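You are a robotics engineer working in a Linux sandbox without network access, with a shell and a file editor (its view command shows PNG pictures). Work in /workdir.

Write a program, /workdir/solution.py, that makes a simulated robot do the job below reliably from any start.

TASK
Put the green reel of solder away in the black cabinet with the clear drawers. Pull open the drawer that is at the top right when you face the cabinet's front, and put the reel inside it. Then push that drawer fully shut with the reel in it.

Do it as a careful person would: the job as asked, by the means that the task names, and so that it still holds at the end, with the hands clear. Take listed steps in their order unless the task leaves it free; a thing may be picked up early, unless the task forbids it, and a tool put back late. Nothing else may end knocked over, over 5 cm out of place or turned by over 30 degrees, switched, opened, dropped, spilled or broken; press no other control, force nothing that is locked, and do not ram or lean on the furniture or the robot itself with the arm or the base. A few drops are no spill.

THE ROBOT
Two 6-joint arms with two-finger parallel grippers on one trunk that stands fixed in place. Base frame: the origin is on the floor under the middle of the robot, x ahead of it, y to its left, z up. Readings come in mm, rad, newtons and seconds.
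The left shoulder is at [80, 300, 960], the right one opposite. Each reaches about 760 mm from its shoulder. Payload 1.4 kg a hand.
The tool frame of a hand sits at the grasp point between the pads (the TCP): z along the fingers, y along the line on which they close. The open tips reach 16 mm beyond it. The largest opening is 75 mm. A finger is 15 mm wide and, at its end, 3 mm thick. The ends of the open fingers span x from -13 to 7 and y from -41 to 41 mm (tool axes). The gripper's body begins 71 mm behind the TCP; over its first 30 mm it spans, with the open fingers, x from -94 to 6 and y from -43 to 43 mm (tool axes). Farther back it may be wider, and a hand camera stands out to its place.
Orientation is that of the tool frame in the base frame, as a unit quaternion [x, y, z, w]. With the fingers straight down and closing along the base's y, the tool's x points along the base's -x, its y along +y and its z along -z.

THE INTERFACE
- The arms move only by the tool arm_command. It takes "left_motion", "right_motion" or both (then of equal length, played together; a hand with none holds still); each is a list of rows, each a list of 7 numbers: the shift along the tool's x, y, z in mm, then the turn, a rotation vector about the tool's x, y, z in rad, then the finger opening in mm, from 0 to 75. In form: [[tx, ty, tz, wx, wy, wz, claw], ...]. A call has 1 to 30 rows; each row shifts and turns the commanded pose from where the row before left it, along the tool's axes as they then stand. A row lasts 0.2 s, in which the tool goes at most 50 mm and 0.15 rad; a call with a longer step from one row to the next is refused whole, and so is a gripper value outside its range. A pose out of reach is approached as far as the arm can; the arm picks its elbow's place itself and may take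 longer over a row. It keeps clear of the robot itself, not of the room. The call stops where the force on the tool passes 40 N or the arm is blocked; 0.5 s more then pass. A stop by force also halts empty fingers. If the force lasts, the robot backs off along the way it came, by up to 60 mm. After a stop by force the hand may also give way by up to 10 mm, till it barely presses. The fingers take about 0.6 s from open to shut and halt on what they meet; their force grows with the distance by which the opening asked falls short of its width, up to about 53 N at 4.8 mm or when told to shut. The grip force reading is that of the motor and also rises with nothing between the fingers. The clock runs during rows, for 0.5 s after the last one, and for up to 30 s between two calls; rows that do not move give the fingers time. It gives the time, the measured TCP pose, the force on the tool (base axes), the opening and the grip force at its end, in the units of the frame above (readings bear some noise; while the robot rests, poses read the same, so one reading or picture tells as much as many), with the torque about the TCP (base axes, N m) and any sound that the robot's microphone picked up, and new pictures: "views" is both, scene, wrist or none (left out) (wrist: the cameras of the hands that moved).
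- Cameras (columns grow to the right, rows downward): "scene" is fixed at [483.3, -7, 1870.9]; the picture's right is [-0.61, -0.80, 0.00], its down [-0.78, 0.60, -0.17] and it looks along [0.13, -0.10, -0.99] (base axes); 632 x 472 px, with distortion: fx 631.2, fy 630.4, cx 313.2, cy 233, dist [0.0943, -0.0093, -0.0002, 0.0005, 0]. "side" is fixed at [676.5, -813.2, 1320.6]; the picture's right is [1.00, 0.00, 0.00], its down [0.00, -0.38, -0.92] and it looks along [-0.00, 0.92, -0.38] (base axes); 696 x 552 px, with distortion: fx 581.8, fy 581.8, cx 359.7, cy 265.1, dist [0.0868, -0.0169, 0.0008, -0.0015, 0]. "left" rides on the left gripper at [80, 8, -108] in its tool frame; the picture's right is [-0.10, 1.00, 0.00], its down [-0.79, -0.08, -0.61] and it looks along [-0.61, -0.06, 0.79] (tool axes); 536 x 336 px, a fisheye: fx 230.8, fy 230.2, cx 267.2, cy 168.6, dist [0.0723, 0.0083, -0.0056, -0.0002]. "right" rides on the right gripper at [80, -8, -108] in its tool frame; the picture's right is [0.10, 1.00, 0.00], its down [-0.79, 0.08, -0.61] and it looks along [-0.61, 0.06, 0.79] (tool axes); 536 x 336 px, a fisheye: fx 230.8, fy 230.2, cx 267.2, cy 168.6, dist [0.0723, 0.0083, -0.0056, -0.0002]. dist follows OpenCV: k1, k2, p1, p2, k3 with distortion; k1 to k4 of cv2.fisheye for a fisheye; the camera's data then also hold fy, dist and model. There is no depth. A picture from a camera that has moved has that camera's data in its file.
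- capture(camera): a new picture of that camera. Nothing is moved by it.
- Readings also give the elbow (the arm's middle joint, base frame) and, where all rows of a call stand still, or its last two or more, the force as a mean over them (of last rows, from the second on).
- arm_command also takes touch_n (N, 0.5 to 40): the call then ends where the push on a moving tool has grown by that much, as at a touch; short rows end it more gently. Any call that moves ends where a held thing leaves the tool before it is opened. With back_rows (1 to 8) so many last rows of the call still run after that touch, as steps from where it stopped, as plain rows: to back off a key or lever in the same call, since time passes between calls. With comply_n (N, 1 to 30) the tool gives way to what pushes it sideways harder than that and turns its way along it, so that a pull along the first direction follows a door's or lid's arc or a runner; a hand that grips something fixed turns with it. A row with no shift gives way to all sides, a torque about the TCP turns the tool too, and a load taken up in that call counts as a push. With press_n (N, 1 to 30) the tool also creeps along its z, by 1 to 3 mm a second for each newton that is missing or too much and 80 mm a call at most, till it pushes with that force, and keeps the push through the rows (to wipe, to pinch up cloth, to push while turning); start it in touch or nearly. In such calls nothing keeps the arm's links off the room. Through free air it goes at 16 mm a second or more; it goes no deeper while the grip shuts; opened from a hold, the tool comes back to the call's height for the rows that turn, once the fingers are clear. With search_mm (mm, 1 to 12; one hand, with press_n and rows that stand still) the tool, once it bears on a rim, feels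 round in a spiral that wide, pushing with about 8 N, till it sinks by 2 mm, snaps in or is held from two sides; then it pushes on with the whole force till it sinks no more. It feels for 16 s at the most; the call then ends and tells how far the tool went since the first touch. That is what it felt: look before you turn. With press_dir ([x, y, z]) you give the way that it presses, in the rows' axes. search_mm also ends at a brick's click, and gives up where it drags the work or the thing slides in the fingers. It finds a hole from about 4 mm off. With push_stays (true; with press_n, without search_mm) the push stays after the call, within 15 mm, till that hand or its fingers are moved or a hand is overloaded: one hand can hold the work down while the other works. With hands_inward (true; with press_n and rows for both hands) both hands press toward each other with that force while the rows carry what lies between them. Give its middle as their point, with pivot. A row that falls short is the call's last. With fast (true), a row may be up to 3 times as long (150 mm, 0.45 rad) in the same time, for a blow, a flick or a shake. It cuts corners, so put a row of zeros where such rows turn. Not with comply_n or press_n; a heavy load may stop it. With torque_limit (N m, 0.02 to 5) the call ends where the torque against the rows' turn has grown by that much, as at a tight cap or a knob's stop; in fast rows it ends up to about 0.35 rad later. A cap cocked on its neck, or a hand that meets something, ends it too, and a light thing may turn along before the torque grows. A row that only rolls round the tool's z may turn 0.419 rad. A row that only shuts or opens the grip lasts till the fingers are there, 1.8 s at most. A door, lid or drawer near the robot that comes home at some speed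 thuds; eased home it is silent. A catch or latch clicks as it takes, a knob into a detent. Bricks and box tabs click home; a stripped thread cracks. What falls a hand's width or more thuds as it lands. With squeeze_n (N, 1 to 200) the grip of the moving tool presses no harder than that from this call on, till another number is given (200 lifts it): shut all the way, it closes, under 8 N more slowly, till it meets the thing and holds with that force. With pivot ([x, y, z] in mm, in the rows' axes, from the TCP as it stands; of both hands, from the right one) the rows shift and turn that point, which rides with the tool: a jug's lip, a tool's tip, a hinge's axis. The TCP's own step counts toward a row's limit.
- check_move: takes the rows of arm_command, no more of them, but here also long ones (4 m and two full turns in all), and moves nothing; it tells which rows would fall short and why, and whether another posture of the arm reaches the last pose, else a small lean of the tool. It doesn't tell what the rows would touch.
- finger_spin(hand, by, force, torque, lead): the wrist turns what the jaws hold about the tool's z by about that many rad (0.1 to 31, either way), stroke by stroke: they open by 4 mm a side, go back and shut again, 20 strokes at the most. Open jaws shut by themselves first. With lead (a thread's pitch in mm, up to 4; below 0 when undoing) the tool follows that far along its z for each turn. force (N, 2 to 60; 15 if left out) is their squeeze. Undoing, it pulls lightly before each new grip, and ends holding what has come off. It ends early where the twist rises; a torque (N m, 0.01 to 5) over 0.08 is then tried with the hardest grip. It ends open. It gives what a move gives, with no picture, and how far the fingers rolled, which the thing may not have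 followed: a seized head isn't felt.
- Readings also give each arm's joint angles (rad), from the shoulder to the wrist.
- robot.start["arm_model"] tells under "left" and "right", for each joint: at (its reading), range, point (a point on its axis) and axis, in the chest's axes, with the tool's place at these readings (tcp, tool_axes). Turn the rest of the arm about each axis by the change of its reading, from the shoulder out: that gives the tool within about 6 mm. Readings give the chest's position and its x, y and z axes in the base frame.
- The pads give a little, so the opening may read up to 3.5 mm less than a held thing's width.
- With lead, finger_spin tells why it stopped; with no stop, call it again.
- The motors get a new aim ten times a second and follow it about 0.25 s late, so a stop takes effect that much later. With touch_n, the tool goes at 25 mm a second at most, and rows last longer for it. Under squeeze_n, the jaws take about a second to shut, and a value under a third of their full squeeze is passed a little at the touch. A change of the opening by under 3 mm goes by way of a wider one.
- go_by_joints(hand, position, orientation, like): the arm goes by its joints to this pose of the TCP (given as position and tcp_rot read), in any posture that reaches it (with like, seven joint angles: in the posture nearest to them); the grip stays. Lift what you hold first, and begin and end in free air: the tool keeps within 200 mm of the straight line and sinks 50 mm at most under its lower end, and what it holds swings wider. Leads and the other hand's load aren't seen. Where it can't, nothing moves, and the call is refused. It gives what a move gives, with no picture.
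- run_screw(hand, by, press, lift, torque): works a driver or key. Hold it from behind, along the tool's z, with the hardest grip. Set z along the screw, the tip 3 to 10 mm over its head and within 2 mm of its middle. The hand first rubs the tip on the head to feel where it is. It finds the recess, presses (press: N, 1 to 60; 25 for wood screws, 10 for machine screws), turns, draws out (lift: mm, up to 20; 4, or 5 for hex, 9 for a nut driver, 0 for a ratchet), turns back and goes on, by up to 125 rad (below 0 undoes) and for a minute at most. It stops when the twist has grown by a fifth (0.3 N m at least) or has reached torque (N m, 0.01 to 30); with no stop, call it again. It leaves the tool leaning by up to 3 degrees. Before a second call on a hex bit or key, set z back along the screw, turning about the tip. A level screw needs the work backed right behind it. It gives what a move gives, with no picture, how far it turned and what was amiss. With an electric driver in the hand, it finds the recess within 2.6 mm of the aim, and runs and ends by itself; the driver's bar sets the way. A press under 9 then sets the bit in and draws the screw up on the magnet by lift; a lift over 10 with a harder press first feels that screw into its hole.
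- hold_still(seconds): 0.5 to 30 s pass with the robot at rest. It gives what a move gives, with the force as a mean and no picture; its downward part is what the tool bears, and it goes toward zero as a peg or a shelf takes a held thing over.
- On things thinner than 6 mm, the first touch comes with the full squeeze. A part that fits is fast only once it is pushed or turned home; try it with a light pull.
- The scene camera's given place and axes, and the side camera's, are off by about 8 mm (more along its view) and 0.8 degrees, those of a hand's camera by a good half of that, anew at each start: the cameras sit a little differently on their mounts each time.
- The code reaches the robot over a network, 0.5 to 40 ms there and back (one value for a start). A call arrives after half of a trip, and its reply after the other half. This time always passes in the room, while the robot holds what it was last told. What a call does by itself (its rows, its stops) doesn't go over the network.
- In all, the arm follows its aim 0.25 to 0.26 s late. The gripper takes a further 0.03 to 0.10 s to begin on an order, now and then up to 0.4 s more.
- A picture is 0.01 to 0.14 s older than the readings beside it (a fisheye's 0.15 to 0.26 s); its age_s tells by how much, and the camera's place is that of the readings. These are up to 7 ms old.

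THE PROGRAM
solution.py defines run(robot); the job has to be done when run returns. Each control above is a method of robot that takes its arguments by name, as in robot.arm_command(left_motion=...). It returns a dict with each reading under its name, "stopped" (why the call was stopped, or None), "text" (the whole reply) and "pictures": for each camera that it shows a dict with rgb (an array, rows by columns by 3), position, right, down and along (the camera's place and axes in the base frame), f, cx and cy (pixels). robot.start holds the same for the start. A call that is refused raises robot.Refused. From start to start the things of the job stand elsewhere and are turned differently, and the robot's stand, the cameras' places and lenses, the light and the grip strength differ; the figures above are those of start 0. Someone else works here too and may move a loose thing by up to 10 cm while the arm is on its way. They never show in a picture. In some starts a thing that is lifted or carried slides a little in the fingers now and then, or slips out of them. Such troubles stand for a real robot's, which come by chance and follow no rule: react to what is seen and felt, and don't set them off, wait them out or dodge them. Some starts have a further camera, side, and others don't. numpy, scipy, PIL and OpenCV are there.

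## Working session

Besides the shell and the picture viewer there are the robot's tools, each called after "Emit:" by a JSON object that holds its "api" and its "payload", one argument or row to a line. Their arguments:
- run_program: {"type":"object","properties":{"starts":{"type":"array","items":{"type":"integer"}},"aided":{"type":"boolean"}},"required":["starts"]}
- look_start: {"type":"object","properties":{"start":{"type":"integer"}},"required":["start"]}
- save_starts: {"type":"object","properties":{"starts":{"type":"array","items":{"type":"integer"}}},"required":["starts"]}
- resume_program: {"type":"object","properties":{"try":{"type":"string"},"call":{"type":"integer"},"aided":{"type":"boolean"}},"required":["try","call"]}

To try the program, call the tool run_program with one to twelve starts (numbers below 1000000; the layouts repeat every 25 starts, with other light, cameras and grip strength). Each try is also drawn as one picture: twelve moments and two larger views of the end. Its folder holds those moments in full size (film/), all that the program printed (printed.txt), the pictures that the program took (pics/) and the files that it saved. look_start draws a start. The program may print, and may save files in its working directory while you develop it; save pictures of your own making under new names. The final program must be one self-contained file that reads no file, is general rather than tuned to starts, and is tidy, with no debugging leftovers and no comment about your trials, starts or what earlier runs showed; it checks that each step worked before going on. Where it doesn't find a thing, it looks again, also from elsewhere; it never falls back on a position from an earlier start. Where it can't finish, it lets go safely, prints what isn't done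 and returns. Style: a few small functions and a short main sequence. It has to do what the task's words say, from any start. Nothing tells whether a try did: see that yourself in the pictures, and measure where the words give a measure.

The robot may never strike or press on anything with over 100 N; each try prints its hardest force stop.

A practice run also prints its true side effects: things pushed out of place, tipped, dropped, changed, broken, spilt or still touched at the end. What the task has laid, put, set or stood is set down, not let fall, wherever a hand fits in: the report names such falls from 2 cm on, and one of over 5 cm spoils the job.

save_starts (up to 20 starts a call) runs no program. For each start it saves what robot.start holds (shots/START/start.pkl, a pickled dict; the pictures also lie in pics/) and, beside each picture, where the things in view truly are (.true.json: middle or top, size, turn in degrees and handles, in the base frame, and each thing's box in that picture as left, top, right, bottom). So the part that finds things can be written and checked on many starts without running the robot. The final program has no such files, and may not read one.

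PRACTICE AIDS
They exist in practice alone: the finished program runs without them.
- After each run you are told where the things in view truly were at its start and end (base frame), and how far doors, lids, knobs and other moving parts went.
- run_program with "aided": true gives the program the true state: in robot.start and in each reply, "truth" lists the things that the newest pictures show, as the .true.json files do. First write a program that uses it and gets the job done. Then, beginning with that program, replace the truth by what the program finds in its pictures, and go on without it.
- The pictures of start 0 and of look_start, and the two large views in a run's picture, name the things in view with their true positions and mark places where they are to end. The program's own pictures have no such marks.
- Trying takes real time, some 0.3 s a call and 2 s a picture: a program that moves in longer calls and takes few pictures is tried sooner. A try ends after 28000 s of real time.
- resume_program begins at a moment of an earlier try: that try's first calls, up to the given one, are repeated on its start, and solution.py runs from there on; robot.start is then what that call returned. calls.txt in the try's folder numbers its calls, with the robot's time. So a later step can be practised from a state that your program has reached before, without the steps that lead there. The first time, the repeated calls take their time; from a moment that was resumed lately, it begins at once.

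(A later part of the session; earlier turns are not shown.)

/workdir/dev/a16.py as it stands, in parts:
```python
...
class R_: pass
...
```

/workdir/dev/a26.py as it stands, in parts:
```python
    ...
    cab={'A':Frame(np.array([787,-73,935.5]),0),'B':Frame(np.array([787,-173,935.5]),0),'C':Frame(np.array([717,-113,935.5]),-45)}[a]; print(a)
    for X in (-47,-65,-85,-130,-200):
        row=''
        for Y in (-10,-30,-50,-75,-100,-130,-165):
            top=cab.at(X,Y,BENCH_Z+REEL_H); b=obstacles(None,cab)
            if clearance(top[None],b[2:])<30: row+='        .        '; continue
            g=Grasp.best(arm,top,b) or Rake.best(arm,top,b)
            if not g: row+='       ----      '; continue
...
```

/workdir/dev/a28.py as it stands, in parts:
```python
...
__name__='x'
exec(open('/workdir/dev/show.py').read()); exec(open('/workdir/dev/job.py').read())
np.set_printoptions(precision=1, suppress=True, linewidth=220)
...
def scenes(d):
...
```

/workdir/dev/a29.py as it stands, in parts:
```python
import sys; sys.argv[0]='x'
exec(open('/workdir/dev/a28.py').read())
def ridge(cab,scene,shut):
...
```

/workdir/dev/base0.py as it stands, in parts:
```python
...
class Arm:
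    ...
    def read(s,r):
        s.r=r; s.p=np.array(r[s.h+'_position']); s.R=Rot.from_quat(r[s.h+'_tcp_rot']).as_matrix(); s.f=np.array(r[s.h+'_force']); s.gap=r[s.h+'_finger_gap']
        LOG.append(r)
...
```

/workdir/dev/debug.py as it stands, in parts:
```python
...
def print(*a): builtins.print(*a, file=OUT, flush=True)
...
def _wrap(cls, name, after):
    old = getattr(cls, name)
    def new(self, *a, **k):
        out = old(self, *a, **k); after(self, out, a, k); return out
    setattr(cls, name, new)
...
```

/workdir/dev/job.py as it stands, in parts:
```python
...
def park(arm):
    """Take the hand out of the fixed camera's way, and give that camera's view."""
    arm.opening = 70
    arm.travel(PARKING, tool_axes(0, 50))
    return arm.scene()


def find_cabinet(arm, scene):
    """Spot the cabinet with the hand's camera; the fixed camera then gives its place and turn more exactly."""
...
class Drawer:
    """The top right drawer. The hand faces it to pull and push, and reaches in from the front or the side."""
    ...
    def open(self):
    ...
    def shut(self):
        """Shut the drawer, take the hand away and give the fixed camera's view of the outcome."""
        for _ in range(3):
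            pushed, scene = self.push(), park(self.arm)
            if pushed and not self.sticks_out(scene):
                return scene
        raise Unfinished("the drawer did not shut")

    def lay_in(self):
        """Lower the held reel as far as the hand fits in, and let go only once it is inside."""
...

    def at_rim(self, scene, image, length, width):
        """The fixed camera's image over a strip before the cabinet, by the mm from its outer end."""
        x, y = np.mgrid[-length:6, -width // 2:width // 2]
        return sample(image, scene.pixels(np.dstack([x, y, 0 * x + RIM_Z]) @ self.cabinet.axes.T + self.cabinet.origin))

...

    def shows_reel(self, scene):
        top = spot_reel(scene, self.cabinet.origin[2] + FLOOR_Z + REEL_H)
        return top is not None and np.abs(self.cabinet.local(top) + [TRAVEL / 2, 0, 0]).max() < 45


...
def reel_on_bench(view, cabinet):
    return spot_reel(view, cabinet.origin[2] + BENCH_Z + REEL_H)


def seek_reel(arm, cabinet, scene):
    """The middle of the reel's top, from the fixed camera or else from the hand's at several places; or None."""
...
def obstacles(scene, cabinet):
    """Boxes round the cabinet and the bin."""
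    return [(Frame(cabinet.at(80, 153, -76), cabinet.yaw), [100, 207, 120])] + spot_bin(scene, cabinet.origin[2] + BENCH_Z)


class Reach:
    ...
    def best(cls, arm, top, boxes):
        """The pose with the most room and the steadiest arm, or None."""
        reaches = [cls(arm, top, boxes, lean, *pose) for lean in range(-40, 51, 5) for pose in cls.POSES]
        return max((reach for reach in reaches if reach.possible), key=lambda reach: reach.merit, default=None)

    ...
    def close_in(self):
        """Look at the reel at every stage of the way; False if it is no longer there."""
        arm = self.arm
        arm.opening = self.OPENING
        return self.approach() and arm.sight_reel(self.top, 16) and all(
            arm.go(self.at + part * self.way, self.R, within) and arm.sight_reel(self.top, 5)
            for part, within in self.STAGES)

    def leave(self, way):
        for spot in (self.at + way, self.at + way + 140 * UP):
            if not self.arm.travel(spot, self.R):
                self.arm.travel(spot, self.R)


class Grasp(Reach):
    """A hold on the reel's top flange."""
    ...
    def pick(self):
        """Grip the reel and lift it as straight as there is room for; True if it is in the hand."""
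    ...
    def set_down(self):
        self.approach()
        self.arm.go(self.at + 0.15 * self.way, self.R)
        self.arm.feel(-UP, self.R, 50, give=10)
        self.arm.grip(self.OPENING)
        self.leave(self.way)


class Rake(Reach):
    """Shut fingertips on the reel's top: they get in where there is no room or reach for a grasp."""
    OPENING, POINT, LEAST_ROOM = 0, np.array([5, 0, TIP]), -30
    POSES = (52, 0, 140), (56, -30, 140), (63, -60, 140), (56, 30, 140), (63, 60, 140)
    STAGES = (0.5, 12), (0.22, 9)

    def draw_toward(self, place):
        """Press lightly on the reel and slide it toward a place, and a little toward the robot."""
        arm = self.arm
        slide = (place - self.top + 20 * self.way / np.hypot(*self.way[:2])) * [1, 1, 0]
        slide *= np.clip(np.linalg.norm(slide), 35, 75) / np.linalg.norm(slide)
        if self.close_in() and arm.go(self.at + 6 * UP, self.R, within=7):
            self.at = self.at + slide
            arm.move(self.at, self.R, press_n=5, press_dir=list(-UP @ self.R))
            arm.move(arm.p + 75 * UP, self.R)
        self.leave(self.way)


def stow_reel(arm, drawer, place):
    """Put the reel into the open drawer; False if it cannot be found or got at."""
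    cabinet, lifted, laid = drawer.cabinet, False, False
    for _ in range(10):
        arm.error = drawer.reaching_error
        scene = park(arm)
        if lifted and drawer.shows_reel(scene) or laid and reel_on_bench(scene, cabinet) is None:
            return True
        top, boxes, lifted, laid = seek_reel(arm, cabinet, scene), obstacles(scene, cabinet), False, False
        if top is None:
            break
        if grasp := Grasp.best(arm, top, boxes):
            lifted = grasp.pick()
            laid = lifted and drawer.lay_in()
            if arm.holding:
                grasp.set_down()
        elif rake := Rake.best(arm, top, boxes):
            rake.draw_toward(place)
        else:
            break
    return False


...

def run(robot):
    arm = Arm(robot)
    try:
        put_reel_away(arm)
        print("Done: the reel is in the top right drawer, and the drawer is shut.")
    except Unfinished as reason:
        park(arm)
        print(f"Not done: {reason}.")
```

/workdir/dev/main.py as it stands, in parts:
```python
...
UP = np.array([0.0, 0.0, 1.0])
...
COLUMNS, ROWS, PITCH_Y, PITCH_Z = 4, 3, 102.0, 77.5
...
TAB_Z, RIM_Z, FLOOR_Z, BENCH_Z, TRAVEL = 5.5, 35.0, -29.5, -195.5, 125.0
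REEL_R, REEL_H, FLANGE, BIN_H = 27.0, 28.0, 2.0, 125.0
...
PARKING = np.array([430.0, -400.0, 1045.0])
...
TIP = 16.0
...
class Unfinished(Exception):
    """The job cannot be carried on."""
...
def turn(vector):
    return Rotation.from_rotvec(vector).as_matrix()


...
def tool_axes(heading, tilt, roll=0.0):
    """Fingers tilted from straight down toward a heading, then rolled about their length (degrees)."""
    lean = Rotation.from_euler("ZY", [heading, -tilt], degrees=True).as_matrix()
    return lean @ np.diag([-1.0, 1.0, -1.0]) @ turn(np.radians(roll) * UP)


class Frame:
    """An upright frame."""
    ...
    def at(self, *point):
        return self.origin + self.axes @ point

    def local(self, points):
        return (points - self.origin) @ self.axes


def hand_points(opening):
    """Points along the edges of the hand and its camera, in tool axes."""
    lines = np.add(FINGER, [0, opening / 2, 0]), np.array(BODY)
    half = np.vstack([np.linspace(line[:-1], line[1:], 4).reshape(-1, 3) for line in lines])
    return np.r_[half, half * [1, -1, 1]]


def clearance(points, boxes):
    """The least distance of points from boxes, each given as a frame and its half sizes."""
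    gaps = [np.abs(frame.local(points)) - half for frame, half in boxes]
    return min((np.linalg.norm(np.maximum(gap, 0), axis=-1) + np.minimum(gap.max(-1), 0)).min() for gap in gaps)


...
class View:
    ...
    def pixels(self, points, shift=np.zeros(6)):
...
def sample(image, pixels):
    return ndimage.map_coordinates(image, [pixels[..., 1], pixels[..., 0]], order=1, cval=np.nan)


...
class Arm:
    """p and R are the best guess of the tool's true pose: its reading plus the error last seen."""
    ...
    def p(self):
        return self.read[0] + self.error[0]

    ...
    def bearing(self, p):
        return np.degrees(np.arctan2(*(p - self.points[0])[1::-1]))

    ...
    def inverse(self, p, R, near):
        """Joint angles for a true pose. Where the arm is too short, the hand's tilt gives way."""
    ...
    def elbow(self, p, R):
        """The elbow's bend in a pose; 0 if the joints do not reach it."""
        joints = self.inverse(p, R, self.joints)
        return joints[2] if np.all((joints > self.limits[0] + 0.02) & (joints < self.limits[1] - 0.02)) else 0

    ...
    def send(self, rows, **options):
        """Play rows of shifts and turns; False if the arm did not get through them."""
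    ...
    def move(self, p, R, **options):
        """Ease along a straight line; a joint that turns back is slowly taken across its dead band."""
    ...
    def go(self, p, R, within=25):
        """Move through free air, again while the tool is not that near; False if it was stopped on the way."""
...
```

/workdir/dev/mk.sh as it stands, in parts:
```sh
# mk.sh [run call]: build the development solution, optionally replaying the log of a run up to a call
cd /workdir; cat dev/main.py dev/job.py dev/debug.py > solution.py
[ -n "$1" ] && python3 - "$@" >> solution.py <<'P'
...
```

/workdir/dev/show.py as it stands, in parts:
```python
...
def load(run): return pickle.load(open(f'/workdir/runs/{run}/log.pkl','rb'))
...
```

```bash
cd /workdir && python3 - <<'P'
s=open('dev/job.py').read()
old=s[s.index("    def at_rim(self"):s.index("    def shows_reel(self, scene):")]
s=s.replace(old,'''    def change(self, scene, x_from, x_to):
        """How much lighter the fixed camera sees a stretch of the drawer's way than with the drawer shut."""
        strip = np.moveaxis(np.mgrid[x_from:x_to, -50:51, RIM_Z:RIM_Z + 1], 0, 3) @ self.cabinet.axes.T
        change = scene.log - self.scene_when_shut.log
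        return sample(change, scene.pixels(self.cabinet.origin + strip[:, :, 0])) - np.median(change)

    def sticks_out(self, scene):
        """A drawer that is not shut lights up the strip before the black cabinet."""
        return np.percentile(self.change(scene, -40, 6), 95) > 0.15

    def pushed_in(self, scene):
        """No edge shows where the front of the open drawer belongs."""
        return np.ptp(np.median(self.change(scene, -132, -100), 1)) < 0.04

''')
old=s[s.index("class Rake(Reach):"):s.index("def run(robot):")]
s=s.replace(old,'''class Rake(Reach):
    """Shut fingertips on the reel's top: they get in where there is no room or reach for a grasp."""
    OPENING, POINT, LEAST_ROOM = 0, np.array([5, 0, TIP]), 0
    POSES = (52, 0, 140), (56, -30, 140), (63, -60, 140), (56, 30, 140), (63, 60, 140)
    STAGES = (0.5, 12), (0.22, 9)

    def draw_toward(self, place):
        """Press lightly on the reel and slide it toward a place."""
        arm, slide = self.arm, place - self.top
        press = {"press_n": 5, "press_dir": list(-UP @ self.R)}
        if self.close_in() and arm.go(self.at + 6 * UP, self.R, within=7):
            self.at = self.at + slide * min(0.9, 80 / np.linalg.norm(slide))
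            arm.send([np.zeros(6)] * 12, **press)
            arm.move(np.r_[self.at[:2], arm.p[2]], arm.R, **press)
            arm.move(arm.p + 75 * UP, arm.R)
        self.leave(self.way)


def stow_reel(arm, drawer):
    """Put the reel into the open drawer and see it lie there; False if it cannot be got at."""
    cabinet, scene = drawer.cabinet, park(arm)
    for _ in range(5):
        arm.error = drawer.reaching_error
        top = seek_reel(arm, cabinet, scene)
        grasp = top is not None and Grasp.best(arm, top, obstacles(scene, cabinet) + [drawer.box_when_open])
        if not grasp or drawer.pushed_in(scene):
            break
        lifted = grasp.pick()
        if lifted and not drawer.pushed_in(arm.scene()):
            drawer.lay_in()
        if arm.holding:
            grasp.set_down()
        scene = park(arm)
        if lifted and drawer.shows_reel(scene):
            return True
    return False


def bring_back(arm, drawer, place):
    """While the shut drawer leaves room for the hand, slide the reel back to its first place."""
    for _ in range(5):
        arm.error, scene = drawer.reaching_error, park(arm)
        top = seek_reel(arm, drawer.cabinet, scene)
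        if top is None:
            raise Unfinished("the reel was seen neither in the drawer nor on the bench")
        rake = np.linalg.norm(top - place) > 30 and Rake.best(arm, top, obstacles(scene, drawer.cabinet))
        if not rake:
            return
        rake.draw_toward(place)


# The job

def put_reel_away(arm):
    scene = park(arm)
    cabinet = find_cabinet(arm, scene)
    place = seek_reel(arm, cabinet, scene)
    if place is None:
        raise Unfinished("the reel was not found")
    drawer = Drawer(arm, cabinet, scene)
    for _ in range(3):
        drawer.open()
        stowed = stow_reel(arm, drawer)
        scene = drawer.shut()
        if stowed and reel_on_bench(scene, cabinet) is None:
            return
        bring_back(arm, drawer, place)
    raise Unfinished("the reel could not be put into the drawer")


''')
open('dev/job.py','w').write(s)
s=open('dev/a26.py').read()
s=s.replace("g=Grasp.best(arm,top,b) or Rake.best(arm,top,b)","g=Grasp.best(arm,top,b+[(Frame(cab.at(-72, 0, 0), cab.yaw), [78, 53, 40])]) or Rake.best(arm,top,b)").replace("b[2:]","b[1:]").replace("(-10,-30,-50,-75,-100,-130,-165)","(20,-10,-30,-50,-75,-100,-130,-165)").replace("(-47,-65,-85,-130,-200)","(-33,-47,-65,-85,-100,-130,-200)")
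open('dev/a26.py','w').write(s)
s=open('dev/debug.py').read()
s+='''_wrap(Drawer, 'pushed_in', lambda d, ok, a, k: print('PUSHEDIN', ok, round(float(np.ptp(np.median(d.change(a[0], -132, -100), 1))), 3)))
'''
open('dev/debug.py','w').write(s)
P
cat > dev/a30.py <<'P'
import sys; sys.argv[0]='x'
exec(open('/workdir/dev/a28.py').read())
for d in sorted(sum((glob.glob('runs/'+a) for a in sys.argv[1:]),[])):
    cab,S=scenes(d); seen=set(); D=Drawer.__new__(Drawer); D.cabinet=cab; D.scene_when_shut=S[0][1]; row=''
    for i,v,o,e in S[1:]:
        key=(round(o/5),e is not None and e[2]>-100)
        if key in seen: continue
        seen.add(key)
        row+=f' | {o:.0f}: {np.ptp(np.median(D.change(v, -132, -100), 1)):.2f} {np.percentile(D.change(v, -40, 6), 95):.2f}'
    print(d[5:],row)
P
python3 dev/a30.py '027_*' '024_*' '023_*' '022_*' '015_*' & time python3 dev/a26.py A B C; wait
```

```text
015_start10  | 124: 0.09 0.16 | 124: 0.15 0.16
015_start2  | 125: 0.57 0.56 | 120: 0.47 0.55
015_start5  | 125: 0.35 0.54 | 118: 0.35 0.54
015_start7  | 124: 0.18 0.76 | 120: 0.35 0.76
015_start8  | 125: 0.32 1.24 | 120: 0.24 1.24
015_start9  | 125: 0.33 0.55 | 121: 0.33 0.55
022_start10  | 124: 0.35 0.57 | 121: 0.36 0.57 | -0: 0.00 0.01
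022_start12  | 124: 0.40 0.55 | 121: 0.40 0.53 | -0: 0.00 0.01
022_start13  | 125: 0.41 0.75 | 122: 0.41 0.75 | 68: 0.12 0.75
022_start14  | 125: 0.35 0.63 | 119: 0.45 0.63 | -0: 0.00 0.01
022_start15  | 125: 0.21 0.67 | 124: 0.22 0.67 | 12: 0.02 0.45
022_start16  | 123: 0.45 0.91 | 120: 0.39 0.91 | -0: 0.00 0.01
022_start26  | 124: 0.30 0.73 | 122: 0.36 0.73 | -0: 0.01 0.03
022_start36  | 125: 0.46 0.61 | 122: 0.45 0.61 | -0: 0.02 0.01
023_start10  | 124: 0.36 0.57 | 123: 0.35 0.57 | -0: 0.00 0.01
023_start13  | 124: 0.41 0.75 | 124: 0.48 0.75 | -0: 0.00 0.01
023_start14  | 124: 0.34 0.63 | 122: 0.44 0.63 | -0: 0.01 0.01
023_start15  | 124: 0.21 0.67 | 122: 0.29 0.67 | -0: 0.01 0.02
023_start36  | 124: 0.46 0.62 | 122: 0.44 0.61 | -0: 0.01 0.01
024_start0  | 124: 0.33 0.60 | 122: 0.33 0.60 | -0: 0.00 0.02
024_start1  | 124: 0.36 0.72 | 119: 0.41 0.71 | 0: 0.00 0.05
024_start13  | 125: 0.40 0.75 | 13: 0.01 0.57 | 7: 0.00 0.51 | -0: 0.00 0.01
024_start17  | 123: 0.41 0.59 | 122: 0.42 0.59 | -0: 0.00 0.01
024_start18  | 124: 0.31 0.95 | -0: 0.51 0.01
024_start19  | 125: 0.44 0.88 | 125: 0.44 0.88 | -0: 0.00 0.01
024_start21  | 124: 0.33 0.55 | 120: 0.35 0.55 | -0: 0.00 0.01
024_start24  | 125: 0.35 1.06 | 14: 0.06 0.81 | 9: 0.06 0.62 | 0: 0.06 0.03
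027_start13  | 125: 0.41 0.75 | 62: 0.28 0.75 | 37: 0.27 0.76 | 28: 0.19 0.75 | 40: 0.35 0.88 | -0: 0.35 0.03
A
 -33        ----             ----             ----             ----       R  0  40/-60 38,54 R 22  40/-60 43,57 R 31  30/-60 57,79 R 33   0/ 60 60,93
 -47        ----             ----             ----             ----       R  8  45/-60 41,43 R 32  10/ 30 39,72 R 32   0/ 30 50,79 R 38   0/-30 53,80
 -65        ----             ----             ----             ----       R 21  20/ 30 38,65 G  4   5/ -0 43,74 G 29   0/  0 47,76 G 61   0/  0 50,77
 -85        ----             ----             ----       R 13  30/ 60 43,65 R 28  25/ 30 47,64 G  7  20/ -0 51,70 G 31  10/  0 59,80 G 60  -0/  0 52,63
-100         .                .                .                .         R 28  25/ 30 57,69 G  7  30/  0 52,61 G 30  20/  0 53,57 G 58   0/  0 49,42
-130         .                .                .                .                .         G 16  45/  0 53,40 G 30  35/  0 60,47 G 57   0/  0 67,53
-200         .                .                .                .                .         G 19  50/  0 80,50 G 30  15/ -0 103,106 G 57   0/  0 95,80
B
 -33        ----             ----             ----             ----       R  4  20/-30 42,69 R 10  10/-30 46,76 R 34  40/-60 52,62 R 37  10/ 60 53,87
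 -47        ----             ----             ----             ----       R  4  15/ 30 42,71 R 35  20/ 30 36,64 G 28   5/ -0 36,71 R 37   0/-30 54,81
 -65        ----             ----             ----             ----       R 17  25/ 30 44,62 G  3  10/  0 50,76 G 31  10/  0 50,76 G 49   0/ -0 51,78
 -85        ----             ----             ----       R  1  30/ 30 50,59 R 23  30/ 30 51,60 G  8  30/  0 50,60 G 29  15/  0 51,59 G 50   0/  0 53,64
-100         .                .                .                .         R 29  35/ 30 54,53 G  2  25/  0 54,54 G 29  25/  0 54,54 G 52   0/ -0 51,43
-130         .                .                .                .                .         G 13  50/ -0 53,40 G 30  45/  0 53,41 G 51   0/  0 68,54
-200         .                .                .                .                .         G 13  50/  0 85,56 G 30  45/  0 86,61 G 51  -0/  0 96,81
C
 -33  R  2   0/-30 51,80 R  4   5/-30 68,88 R  8  25/-30 73,83 R 10  15/-30 83,95 G 17  20/  0 78,87 G 29  25/ -0 78,73 G 34   0/ -0 87,72 G 65   0/  0 97,82
 -47        ----       R  8  35/-60 77,86 R 17  30/-30 73,78 R 22  25/-30 83,89 G 16  15/ -0 83,93 G 30  25/  0 81,76 G 34  -0/ -0 89,75 G 65   0/  0 99,84
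 -65  R  4  15/ -0 44,68 R 10   0/ 60 83,107 R 24   0/ 60 90,111 R 34  -0/ 60 96,115 G 17  15/  0 86,95 G 29  25/ -0 84,78 G 35   0/  0 93,78 G 66   0/  0 103,87
 -85  R  2  25/  0 42,58 R 10  35/  0 51,49 R 24  10/ 60 88,107 G  1  40/  0 65,55 G 16  35/  0 79,74 G 31  30/  0 85,76 G 33   0/  0 96,81 G 64   0/  0 106,89
-100         .                .                .                .         G 16  35/  0 82,76 G 30  30/  0 88,78 G 30   0/  0 98,83 G 63  -0/  0 108,91
-130         .                .                .                .                .         G 30  25/  0 95,86 G 31   0/ -0 102,87 G 65   0/ -0 112,94
-200         .                .                .                .                .         G 31  10/ -0 111,113 G 36   0/  0 110,93 G 69   0/  0 120,100
real	4m53.317s
user	4m42.078s
sys	0m0.404s
```

```bash
cd /workdir && cat dev/a16.py | head -20; python3 - <<'P'
import json
for s in (0,1,3):
    t=json.load(open(f'/workdir/shots/{s}/pics/000_scene.true.json'))
    for e in (t if isinstance(t,list) else t['things']):
        if 'bin' in e['name'] or 'screws' in e['name']: print(e)
P
cat > dev/a31.py <<'P'
import sys,itertools
args=sys.argv[1:]; sys.argv=['x','g']
exec(open('/workdir/dev/a16.py').read())
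rob=R_(); rob.start=pickle.load(open('/workdir/shots/0/start.pkl','rb')); arm=Arm(rob)
arm.error=np.array([-15.,0,10]),turn(np.radians([0,-2,0])); arm.joints=arm.inverse(PARKING,tool_axes(0,50),arm.joints)
spot_bin=lambda s,z:[(Frame(cab.at(-247.5,23,BENCH_Z),cab.yaw),[120,78,125])]
cab={'A':Frame(np.array([787,-73,935.5]),0),'B':Frame(np.array([787,-173,935.5]),0),'C':Frame(np.array([717,-113,935.5]),-45)}[args[0]]
b=obstacles(None,cab)+[(Frame(cab.at(-200,100,BENCH_Z-50),cab.yaw),[500,297,50]),(Frame(cab.at(60,-130,BENCH_Z),cab.yaw),[50,60,55])]
for X,Y in ((-46,-52),(-80,-34),(-50,-30),(-65,-10),(-90,-10)):
    top=cab.at(X,Y,BENCH_Z+REEL_H); print(X,Y)
    for opening,side in ((0,0),(75,1),(75,-1)):
        H=hand_points(opening); out=[]
        for lean,tilt,roll in itertools.product(range(-10,65,5),(42,47,52,58,64,72,80),range(-150,151,15)):
            h=arm.bearing(top)+lean; R=tool_axes(h,tilt,roll)
            P=np.array([[8,side*(opening/2+1),16],[-5,side*(opening/2+1),16]]); pt=P[np.argmin((P@R.T)[:,2])]
            at=top-UP-R@pt
            if side and (at+R@(pt*[1,-1,1]))[2]<top[2]-12: continue
            r0=clearance(at+H@R.T,b)
            if r0<0: continue
            best=(-99,)
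            for wh,back in ((0,140),(0,70),(25,140)):
                way=Frame(np.zeros(3),h+wh).at(-back,0,135); path=at+np.r_[np.linspace(0*way,way,10),np.linspace(way,way+140*UP,6)]
                best=max(best,(round(clearance(path[:,None]+H@R.T,b)),wh,back))
            if best[0]>=0: out.append((best,lean,tilt,roll,at,R))
        out.sort(key=lambda o:-o[0][0]); n=0; row=''
        for k,(best,lean,tilt,roll,at,R) in enumerate(out[:400]):
            e=np.degrees(arm.elbow(at,R))
            if e>37:
                row+=f' | r{best[0]} l{lean} t{tilt} roll{roll} e{e:.0f} w{best[1]},{best[2]}'; n+=1
                if n==4: break
        print('  ',opening,side,row,flush=True)
P
time python3 dev/a31.py A & python3 dev/a31.py B > /tmp/b.txt; wait; echo B; cat /tmp/b.txt
```

```text
import sys,glob,time
__name__='x'
exec(open('/workdir/dev/show.py').read()); exec(open('/workdir/dev/job.py').read())
np.set_printoptions(precision=1, suppress=True, linewidth=220)
class R_: pass
import json
def things(n): return {t['name']:t for t in (lambda j: j if isinstance(j,list) else j.get('things',j))(json.load(open(f'/workdir/shots/{n}/pics/000_scene.true.json')))}
def truecab(T):
    t=T['top right small parts cabinet drawer']
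    yaw=np.degrees(np.arctan2(-t['axis'][1], -t['axis'][0])); axes = turn(np.radians(yaw) * UP)
    return Frame(np.array(t['handles'][0]) + axes @ [10, 0, -5.5], yaw)
if sys.argv[1]=='fp':
    res=[]
    for n in range(100):
        v=View(pickle.load(open(f'/workdir/shots/{n}/start.pkl','rb'))['pictures']['scene'])
        r = np.hypot(*np.mgrid[-48:49:CELL, -48:49:CELL]); disc, ring = (r > 12) & (r < 26), (r > 38) & (r < 48)
        m = cv2.filter2D(from_above(v, greenness(v), 768), -1, disc / disc.sum() - 3 * ring / ring.sum())
        b=np.unravel_index(m.argmax(),m.shape); m2=np.where(np.linalg.norm(BENCH-BENCH[b],axis=2)>45,m,0)
        res.append((m.max(),m2.max()))
    res=np.array(res); print(np.sort(res[:,0])[:10],np.sort(res[:,1])[-10:])
{'name': 'top right small parts cabinet drawer', 'centre': [860.0, -73.0, 925.0], 'handles': [[777.0, -73.0, 941.0]], 'moves': 'slides', 'axis': [-1.0, 0.0, 0.0], 'now': 0.0, 'shut_open': [0.0, 125.0], 'box': [199, 115, 256, 165]}
{'name': 'parts bin', 'centre': [540.0, -50.0, 802.0], 'size': [150.0, 235.0, 125.0], 'yaw': -90.0, 'tilt': 0, 'foot_top_z': [740.0, 865.0], 'handles': [[426.0, -50.0, 805.0]], 'box': [235, 197, 399, 371]}
{'name': 'top right small parts cabinet drawer', 'centre': [860.0, -173.0, 925.0], 'handles': [[777.0, -173.0, 941.0]], 'moves': 'slides', 'axis': [-1.0, 0.0, 0.0], 'now': 0.0, 'shut_open': [0.0, 125.0], 'box': [215, 138, 274, 184]}
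{'name': 'parts bin', 'centre': [540.0, -150.0, 802.0], 'size': [150.0, 235.0, 125.0], 'yaw': -90.0, 'tilt': 0, 'foot_top_z': [740.0, 865.0], 'handles': [[426.0, -150.0, 805.0]], 'box': [235, 229, 389, 402]}
{'name': 'top right small parts cabinet drawer', 'centre': [769.0, -165.0, 925.0], 'handles': [[710.0, -106.0, 941.0]], 'moves': 'slides', 'axis': [-0.71, 0.71, 0.0], 'now': 0.0, 'shut_open': [0.0, 125.0], 'box': [180, 156, 248, 189]}
{'name': 'top right small parts cabinet drawer inside', 'top': [770.0, -166.0, 906.0], 'size': [88.0, 145.0], 'yaw': -135.0}
{'name': 'parts bin', 'centre': [559.0, 78.0, 802.0], 'size': [150.0, 235.0, 125.0], 'yaw': -135.0, 'tilt': 0, 'foot_top_z': [740.0, 865.0], 'handles': [[478.0, 159.0, 805.0]], 'box': [188, 250, 326, 427]}
{'name': 'box of wood screws', 'centre': [668.0, -251.0, 766.0], 'size': [112.0, 72.0, 52.0], 'yaw': -51.0, 'tilt': 0, 'foot_top_z': [740.0, 792.0], 'box': [265, 107, 316, 179]}
{'name': 'middle right small parts cabinet drawer', 'centre': [769.0, -165.0, 848.0], 'handles': [[710.0, -106.0, 864.0]], 'moves': 'slides', 'axis': [-0.71, 0.71, 0.0], 'now': 0.0, 'shut_open': [0.0, 125.0], 'box': [192, 171, 253, 201]}
{'name': 'bottom right small parts cabinet drawer', 'centre': [769.0, -165.0, 770.0], 'handles': [[710.0, -106.0, 786.0]], 'moves': 'slides', 'axis': [-0.71, 0.71, 0.0], 'now': 0.0, 'shut_open': [0.0, 125.0], 'box': [201, 184, 257, 210]}
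-46 -52
   0 0 
   75 1  | r6 l0 t64 roll-15 e42 w25,140 | r6 l5 t64 roll-15 e39 w25,140 | r4 l5 t64 roll-30 e40 w25,140 | r2 l-5 t64 roll-15 e44 w25,140
   75 -1  | r2 l5 t58 roll120 e39 w25,140 | r1 l10 t64 roll120 e43 w25,140
-80 -34
   0 0  | r1 l55 t80 roll-75 e50 w25,140
   75 1  | r2 l55 t80 roll-75 e47 w25,140
   75 -1 
-50 -30
   0 0 
   75 1 
   75 -1 
-65 -10
   0 0 
   75 1 
   75 -1 
-90 -10
   0 0 
   75 1 
   75 -1 
B
-46 -52
   0 0  | r2 l55 t80 roll-75 e43 w25,140
   75 1  | r9 l25 t64 roll-30 e37 w25,140 | r8 l5 t58 roll0 e40 w25,140 | r6 l5 t58 roll-15 e38 w25,140 | r6 l10 t64 roll-15 e50 w25,140
   75 -1  | r5 l15 t58 roll120 e39 w25,140 | r1 l15 t64 roll120 e49 w25,140 | r1 l20 t64 roll120 e40 w25,140
-80 -34
   0 0 
   75 1 
   75 -1 
-50 -30
   0 0 
   75 1  | r6 l20 t64 roll-15 e40 w25,140 | r2 l25 t64 roll-30 e39 w25,140 | r0 l15 t64 roll-15 e46 w25,140 | r0 l20 t64 roll-30 e45 w25,140
   75 -1 
-65 -10
   0 0 
   75 1 
   75 -1 
-90 -10
   0 0 
   75 1 
   75 -1 
real	1m15.063s
user	0m51.156s
sys	0m0.131s
```

```bash
cd /workdir && cat dev/moves.py; python3 dev/moves.py '0[0-2]*' 2>&1 | tail -60; python3 - <<'P'
import json,numpy as np
exec(open('/workdir/dev/main.py').read())
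for n in range(25):
    j=json.load(open(f'/workdir/shots/{n}/pics/000_scene.true.json')); T={t['name']:t for t in (j if isinstance(j,list) else j['things'])}
    t=T['top right small parts cabinet drawer']; yaw=np.degrees(np.arctan2(-t['axis'][1], -t['axis'][0])); c=Frame(np.array(t['handles'][0]) + turn(np.radians(yaw) * UP) @ [10, 0, -5.5], yaw)
    print(n, c.origin[:2].round(), 'reel', c.local(np.array(T['solder reel']['centre']))[:2].round(), [(k[:9],c.local(np.array(T[k]['centre']))[:2].round().tolist(),round(T[k]['yaw']-yaw)) for k in T if 'bin' in k or 'screws' in k])
P
```

```text
import pickle,numpy as np,glob,sys
np.set_printoptions(precision=0, suppress=True, linewidth=220)
for d in sorted(glob.glob('/workdir/runs/'+sys.argv[1]+'/log.pkl')):
    L=pickle.load(open(d,'rb')); last=None
    for r in L:
        e=next((t for t in r.get('truth') or [] if t['name']=='solder reel'),None)
        if e:
            c=np.array(e['centre'])
            if last is not None and c[2]<770 and last[2]<770 and np.linalg.norm(c-last)>20: print(d.split('/')[-2],last,'->',c,c-last,'reach',np.hypot(c[0]-80,c[1]+300).round(),'t',r.get('time'))
            last=c
013_start0 [ 689. -197.  754.] -> [ 740. -223.  754.] [ 51. -26.   0.] reach 664.0 t 55.0
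014_start11 [ 660. -277.  754.] -> [ 730. -318.  754.] [ 70. -41.   0.] reach 650.0 t 90.6
014_start29 [ 533. -115.  754.] -> [499. -61. 754.] [-34.  54.   0.] reach 482.0 t 100.7
015_start7 [ 556. -107.  754.] -> [622. -95. 754.] [66. 12.  0.] reach 579.0 t 101.3
022_start15 [ 655. -197.  754.] -> [ 585. -180.  754.] [-70.  17.   0.] reach 519.0 t 171.1
023_start10 [ 571. -120.  754.] -> [ 629. -100.  754.] [58. 20.  0.] reach 584.0 t 103.5
023_start10 [629. -99. 754.] -> [ 600. -118.  754.] [-29. -19.   0.] reach 551.0 t 148.2
024_start13 [ 669. -181.  754.] -> [ 741. -125.  754.] [72. 56.  0.] reach 684.0 t 95.6
024_start18 [ 682. -173.  754.] -> [ 738. -126.  754.] [56. 47.  0.] reach 681.0 t 92.0
024_start21 [ 684. -183.  754.] -> [ 656. -204.  754.] [-28. -21.   0.] reach 584.0 t 105.3
024_start24 [ 687. -187.  754.] -> [ 707. -107.  754.] [20. 80.  0.] reach 656.0 t 95.7
025_start24 [ 687. -187.  754.] -> [ 707. -107.  754.] [20. 80.  0.] reach 656.0 t 111.9
025_start24 [ 707. -107.  754.] -> [ 682. -127.  754.] [-25. -20.   0.] reach 626.0 t 149.2
025_start24 [ 682. -127.  754.] -> [ 671. -146.  754.] [-11. -19.   0.] reach 611.0 t 152.6
026_start24 [ 687. -187.  754.] -> [ 707. -107.  754.] [20. 80.  0.] reach 656.0 t 111.9
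026_start24 [ 707. -107.  754.] -> [ 700. -156.  754.] [ -7. -49.   0.] reach 637.0 t 189.2
027_start13 [ 669. -181.  754.] -> [ 741. -125.  754.] [72. 56.  0.] reach 684.0 t 112.1
027_start13 [ 741. -125.  754.] -> [ 705. -155.  754.] [-36. -30.   0.] reach 642.0 t 204.5
027_start13 [ 705. -155.  754.] -> [ 684. -162.  754.] [-21.  -7.   0.] reach 620.0 t 208.3
027_start13 [658. -79. 754.] -> [ 662. -131.  754.] [  4. -52.   0.] reach 606.0 t 480.8
027_start13 [689. -80. 754.] -> [ 680. -128.  754.] [ -9. -48.   0.] reach 624.0 t 642.9
027_start13 [ 680. -128.  754.] -> [ 659. -141.  754.] [-21. -13.   0.] reach 600.0 t 646.7Traceback (most recent call last):
  File "<stdin>", line 6, in <module>
KeyError: 'yaw'
```

```bash
cd /workdir && cat > dev/a31.py <<'P'
import sys,itertools
args=sys.argv[1:]; sys.argv=['x','g']
exec(open('/workdir/dev/a16.py').read())
rob=R_(); rob.start=pickle.load(open('/workdir/shots/0/start.pkl','rb')); arm=Arm(rob)
arm.error=np.array([-18.,0,12]),turn(np.radians([0,-2.5,0])); arm.joints=arm.inverse(PARKING,tool_axes(0,50),arm.joints)
cab={'A':Frame(np.array([787,-73,935.5]),0),'B':Frame(np.array([787,-173,935.5]),0),'C':Frame(np.array([717,-113,935.5]),-45)}[args[0]]
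F=lambda *p:Frame(cab.at(*p),cab.yaw)
B={'cab':[(F(80,153,-76),[80,207,120])]+[(F(-10,153,TAB_Z-k*PITCH_Z),[10,183,3]) for k in range(3)],'bin':[(F(-247.5,23,BENCH_Z),[117.5,75,125])],'bench':[(F(-200,100,BENCH_Z-50),[500,297,50])]}
b=sum(B.values(),[])
for X,Y in ((-46,-52),(-80,-34),(-95,-45),(-60,-35),(-65,-15),(-90,-10)):
    top=cab.at(X,Y,BENCH_Z+REEL_H); print(X,Y)
    for opening,side in ((0,0),(40,1),(75,1)):
        H=hand_points(opening); out=[]
        for lean,tilt,roll in itertools.product(range(-10,65,5),(47,52,56,60,64,68,72),range(-60,61,15)):
            h=arm.bearing(top)+lean; R=tool_axes(h,tilt,roll)
            P=np.array([[8,side*(opening/2+1),16],[-5,side*(opening/2+1),16]]); pt=P[np.argmin((P@R.T)[:,2])]
            at=Frame(top,max(h,cab.yaw+60)).at(-12,0,-1)-R@pt
            if side and (at+R@(pt*[1,-1,1]))[2]<top[2]-15: continue
            r0=clearance(at+H@R.T,b)
            if r0<-10: continue
            best=(-99,)
            for wh,back in ((0,140),(20,140),(40,140)):
                way=Frame(np.zeros(3),h+wh).at(-back,0,135); path=at+np.r_[np.linspace(0*way,way,10),np.linspace(way,way+140*UP,6)]
                rs={k:clearance(path[:,None]+H@R.T,v) for k,v in B.items()}; k=min(rs,key=rs.get)
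                best=max(best,(round(rs[k]),k,wh))
            if best[0]>=-10: out.append((best,lean,tilt,roll,at,R))
        out.sort(key=lambda o:-o[0][0]); n=0; row=''
        for k,(best,lean,tilt,roll,at,R) in enumerate(out[:500]):
            e=np.degrees(arm.elbow(at,R))
            if e>35:
                row+=f' | r{best[0]}{best[1]} l{lean} t{tilt} roll{roll} e{e:.0f} w{best[2]}'; n+=1
                if n==4: break
        print('  ',opening,side,row,flush=True)
P
time python3 dev/a31.py A & python3 dev/a31.py B > /tmp/b.txt; wait; echo B; cat /tmp/b.txt
```

```text
-46 -52
   0 0  | r6bench l45 t72 roll-60 e44 w40 | r5bin l45 t68 roll-60 e39 w40 | r4bench l20 t72 roll60 e36 w40 | r2bin l10 t60 roll0 e35 w40
   40 1  | r10bin l5 t60 roll-15 e35 w40 | r9bin l0 t60 roll-15 e37 w40 | r8bin l0 t60 roll0 e38 w40 | r4bin l0 t60 roll-30 e38 w40
   75 1  | r15bench l-5 t60 roll-15 e36 w40 | r14bin l10 t64 roll-30 e41 w40 | r13bin l15 t64 roll-30 e36 w40 | r12bin l-10 t60 roll-15 e37 w40
-80 -34
   0 0  | r8bin l25 t60 roll30 e36 w40 | r8bench l25 t64 roll45 e42 w40 | r6bin l55 t68 roll-60 e35 w40 | r5bin l30 t60 roll0 e40 w40
   40 1  | r6bin l25 t60 roll0 e36 w40 | r4bench l50 t72 roll-45 e36 w40 | r3bin l15 t56 roll15 e39 w40 | r3bin l50 t72 roll-60 e47 w40
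   75 1  | r5bin l50 t72 roll-60 e40 w40 | r2bin l20 t60 roll0 e36 w40 | r1bin l15 t60 roll0 e45 w40 | r-1bench l15 t64 roll0 e53 w40
-95 -45
   0 0  | r21bin l30 t60 roll60 e36 w40 | r21bin l30 t64 roll60 e44 w40 | r18bench l25 t60 roll45 e48 w40 | r18bench l30 t60 roll45 e38 w40
   40 1  | r12bench l15 t56 roll15 e53 w40 | r12bench l20 t56 roll15 e46 w40 | r12bench l25 t56 roll15 e38 w40 | r12bin l55 t72 roll-60 e47 w40
   75 1  | r12bin l55 t72 roll-60 e40 w40 | r10bin l50 t72 roll-45 e41 w40 | r9bin l50 t72 roll-60 e53 w40 | r8bin l50 t68 roll-60 e48 w40
-60 -35
   0 0  | r4bench l50 t72 roll-60 e40 w40 | r0bench l20 t64 roll30 e37 w40 | r-1bench l20 t68 roll45 e42 w40 | r-1bench l25 t64 roll0 e40 w40
   40 1  | r3bin l10 t60 roll0 e39 w40 | r2bench l10 t60 roll15 e39 w40 | r0bin l5 t60 roll0 e44 w40 | r0bin l5 t60 roll15 e45 w40
   75 1  | r6bin l5 t60 roll0 e41 w40 | r6bench l15 t64 roll-15 e41 w40 | r5bin l10 t64 roll-15 e46 w40 | r4bin l0 t60 roll0 e45 w40
-65 -15
   0 0  | r-9bench l40 t68 roll-30 e40 w40 | r-10bench l25 t72 roll45 e37 w40
   40 1  | r-4bin l20 t64 roll0 e36 w40 | r-6bin l15 t64 roll0 e43 w40 | r-8bench l15 t64 roll15 e41 w40 | r-9bin l15 t60 roll-15 e36 w40
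   75 1  | r-1bin l10 t64 roll0 e44 w40 | r-1bench l15 t64 roll0 e37 w40 | r-2bin l15 t64 roll-15 e40 w40 | r-3bench l15 t68 roll-15 e49 w40
-90 -10
   0 0  | r-2bin l30 t72 roll60 e42 w40 | r-3bin l30 t68 roll45 e40 w40 | r-3bin l30 t68 roll60 e36 w40 | r-5bin l30 t64 roll30 e38 w40
   40 1  | r-8bin l25 t64 roll15 e44 w40 | r-8bin l30 t64 roll0 e39 w40 | r-10bin l25 t64 roll0 e48 w40
   75 1  | r-10bin l25 t64 roll0 e39 w40
B
-46 -52
   0 0  | r7bin l25 t60 roll0 e36 w40 | r5bin l20 t60 roll0 e43 w40 | r4bin l20 t60 roll15 e37 w40 | r4bin l30 t60 roll-15 e37 w40
   40 1  | r11bin l10 t60 roll-15 e47 w40 | r11bin l15 t60 roll-15 e44 w40 | r11bench l20 t60 roll-15 e38 w40 | r10bin l10 t56 roll-15 e35 w40
   75 1  | r17bin l15 t60 roll-30 e40 w40 | r15bin l0 t56 roll0 e40 w40 | r15bench l5 t60 roll-15 e46 w40 | r15bench l10 t60 roll-15 e42 w40
-80 -34
   0 0  | r8bench l35 t64 roll45 e36 w40 | r8bin l35 t68 roll60 e39 w40 | r7bin l30 t64 roll45 e48 w40 | r6bin l30 t60 roll45 e41 w40
   40 1  | r5bin l25 t56 roll15 e40 w40 | r3bin l30 t60 roll0 e45 w40 | r2bin l25 t60 roll0 e52 w40 | r2bench l25 t60 roll15 e49 w40
   75 1  | r2bin l25 t60 roll0 e45 w40 | r-1bin l20 t60 roll0 e52 w40 | r-1bench l25 t64 roll0 e52 w40 | r-1bench l30 t64 roll0 e44 w40
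-95 -45
   0 0  | r18bench l35 t60 roll45 e43 w40 | r17bin l35 t56 roll30 e39 w40 | r16bin l30 t60 roll45 e53 w40 | r16bin l35 t64 roll60 e47 w40
   40 1  | r12bench l25 t56 roll15 e53 w40 | r12bench l30 t56 roll15 e44 w40 | r11bin l20 t56 roll15 e59 w40 | r11bin l25 t52 roll15 e44 w40
   75 1  | r10bin l60 t72 roll-60 e39 w40 | r8bin l35 t60 roll0 e37 w40 | r7bin l55 t72 roll-60 e55 w40 | r7bin l55 t72 roll-45 e43 w40
-60 -35
   0 0  | r0bin l25 t64 roll30 e45 w40 | r-1bench l30 t68 roll45 e38 w40 | r-1bench l35 t64 roll0 e40 w40 | r-1bin l45 t64 roll-30 e40 w40
   40 1  | r7bin l25 t60 roll0 e36 w40 | r3bin l20 t60 roll0 e44 w40 | r2bin l15 t60 roll0 e50 w40 | r2bench l15 t60 roll15 e49 w40
   75 1  | r7bin l20 t60 roll-15 e40 w40 | r7bin l20 t60 roll0 e36 w40 | r6bin l10 t56 roll0 e41 w40 | r6bin l10 t60 roll0 e51 w40
-65 -15
   0 0  | r-8bin l30 t68 roll45 e40 w40 | r-9bench l30 t68 roll30 e45 w40 | r-9bench l50 t68 roll-30 e36 w40 | r-10bench l30 t72 roll45 e45 w40
   40 1  | r-2bin l25 t60 roll0 e38 w40 | r-3bin l30 t64 roll0 e39 w40 | r-5bin l25 t64 roll0 e48 w40 | r-5bin l35 t64 roll-15 e37 w40
   75 1  | r0bin l20 t60 roll0 e38 w40 | r-1bin l20 t60 roll-15 e42 w40 | r-1bench l20 t64 roll0 e48 w40 | r-1bin l25 t64 roll-15 e44 w40
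-90 -10
   0 0  | r-5bin l35 t68 roll45 e48 w40 | r-6bin l35 t64 roll45 e42 w40 | r-6bin l45 t64 roll0 e42 w40 | r-7bin l40 t64 roll15 e44 w40
   40 1  | r-7bin l40 t64 roll0 e38 w40 | r-8bench l35 t64 roll15 e42 w40 | r-9bin l35 t64 roll0 e49 w40 | r-10bin l30 t64 roll15 e52 w40
   75 1  | r-9bin l35 t64 roll0 e37 w40
real	1m34.803s
user	1m20.802s
sys	0m0.150s
```

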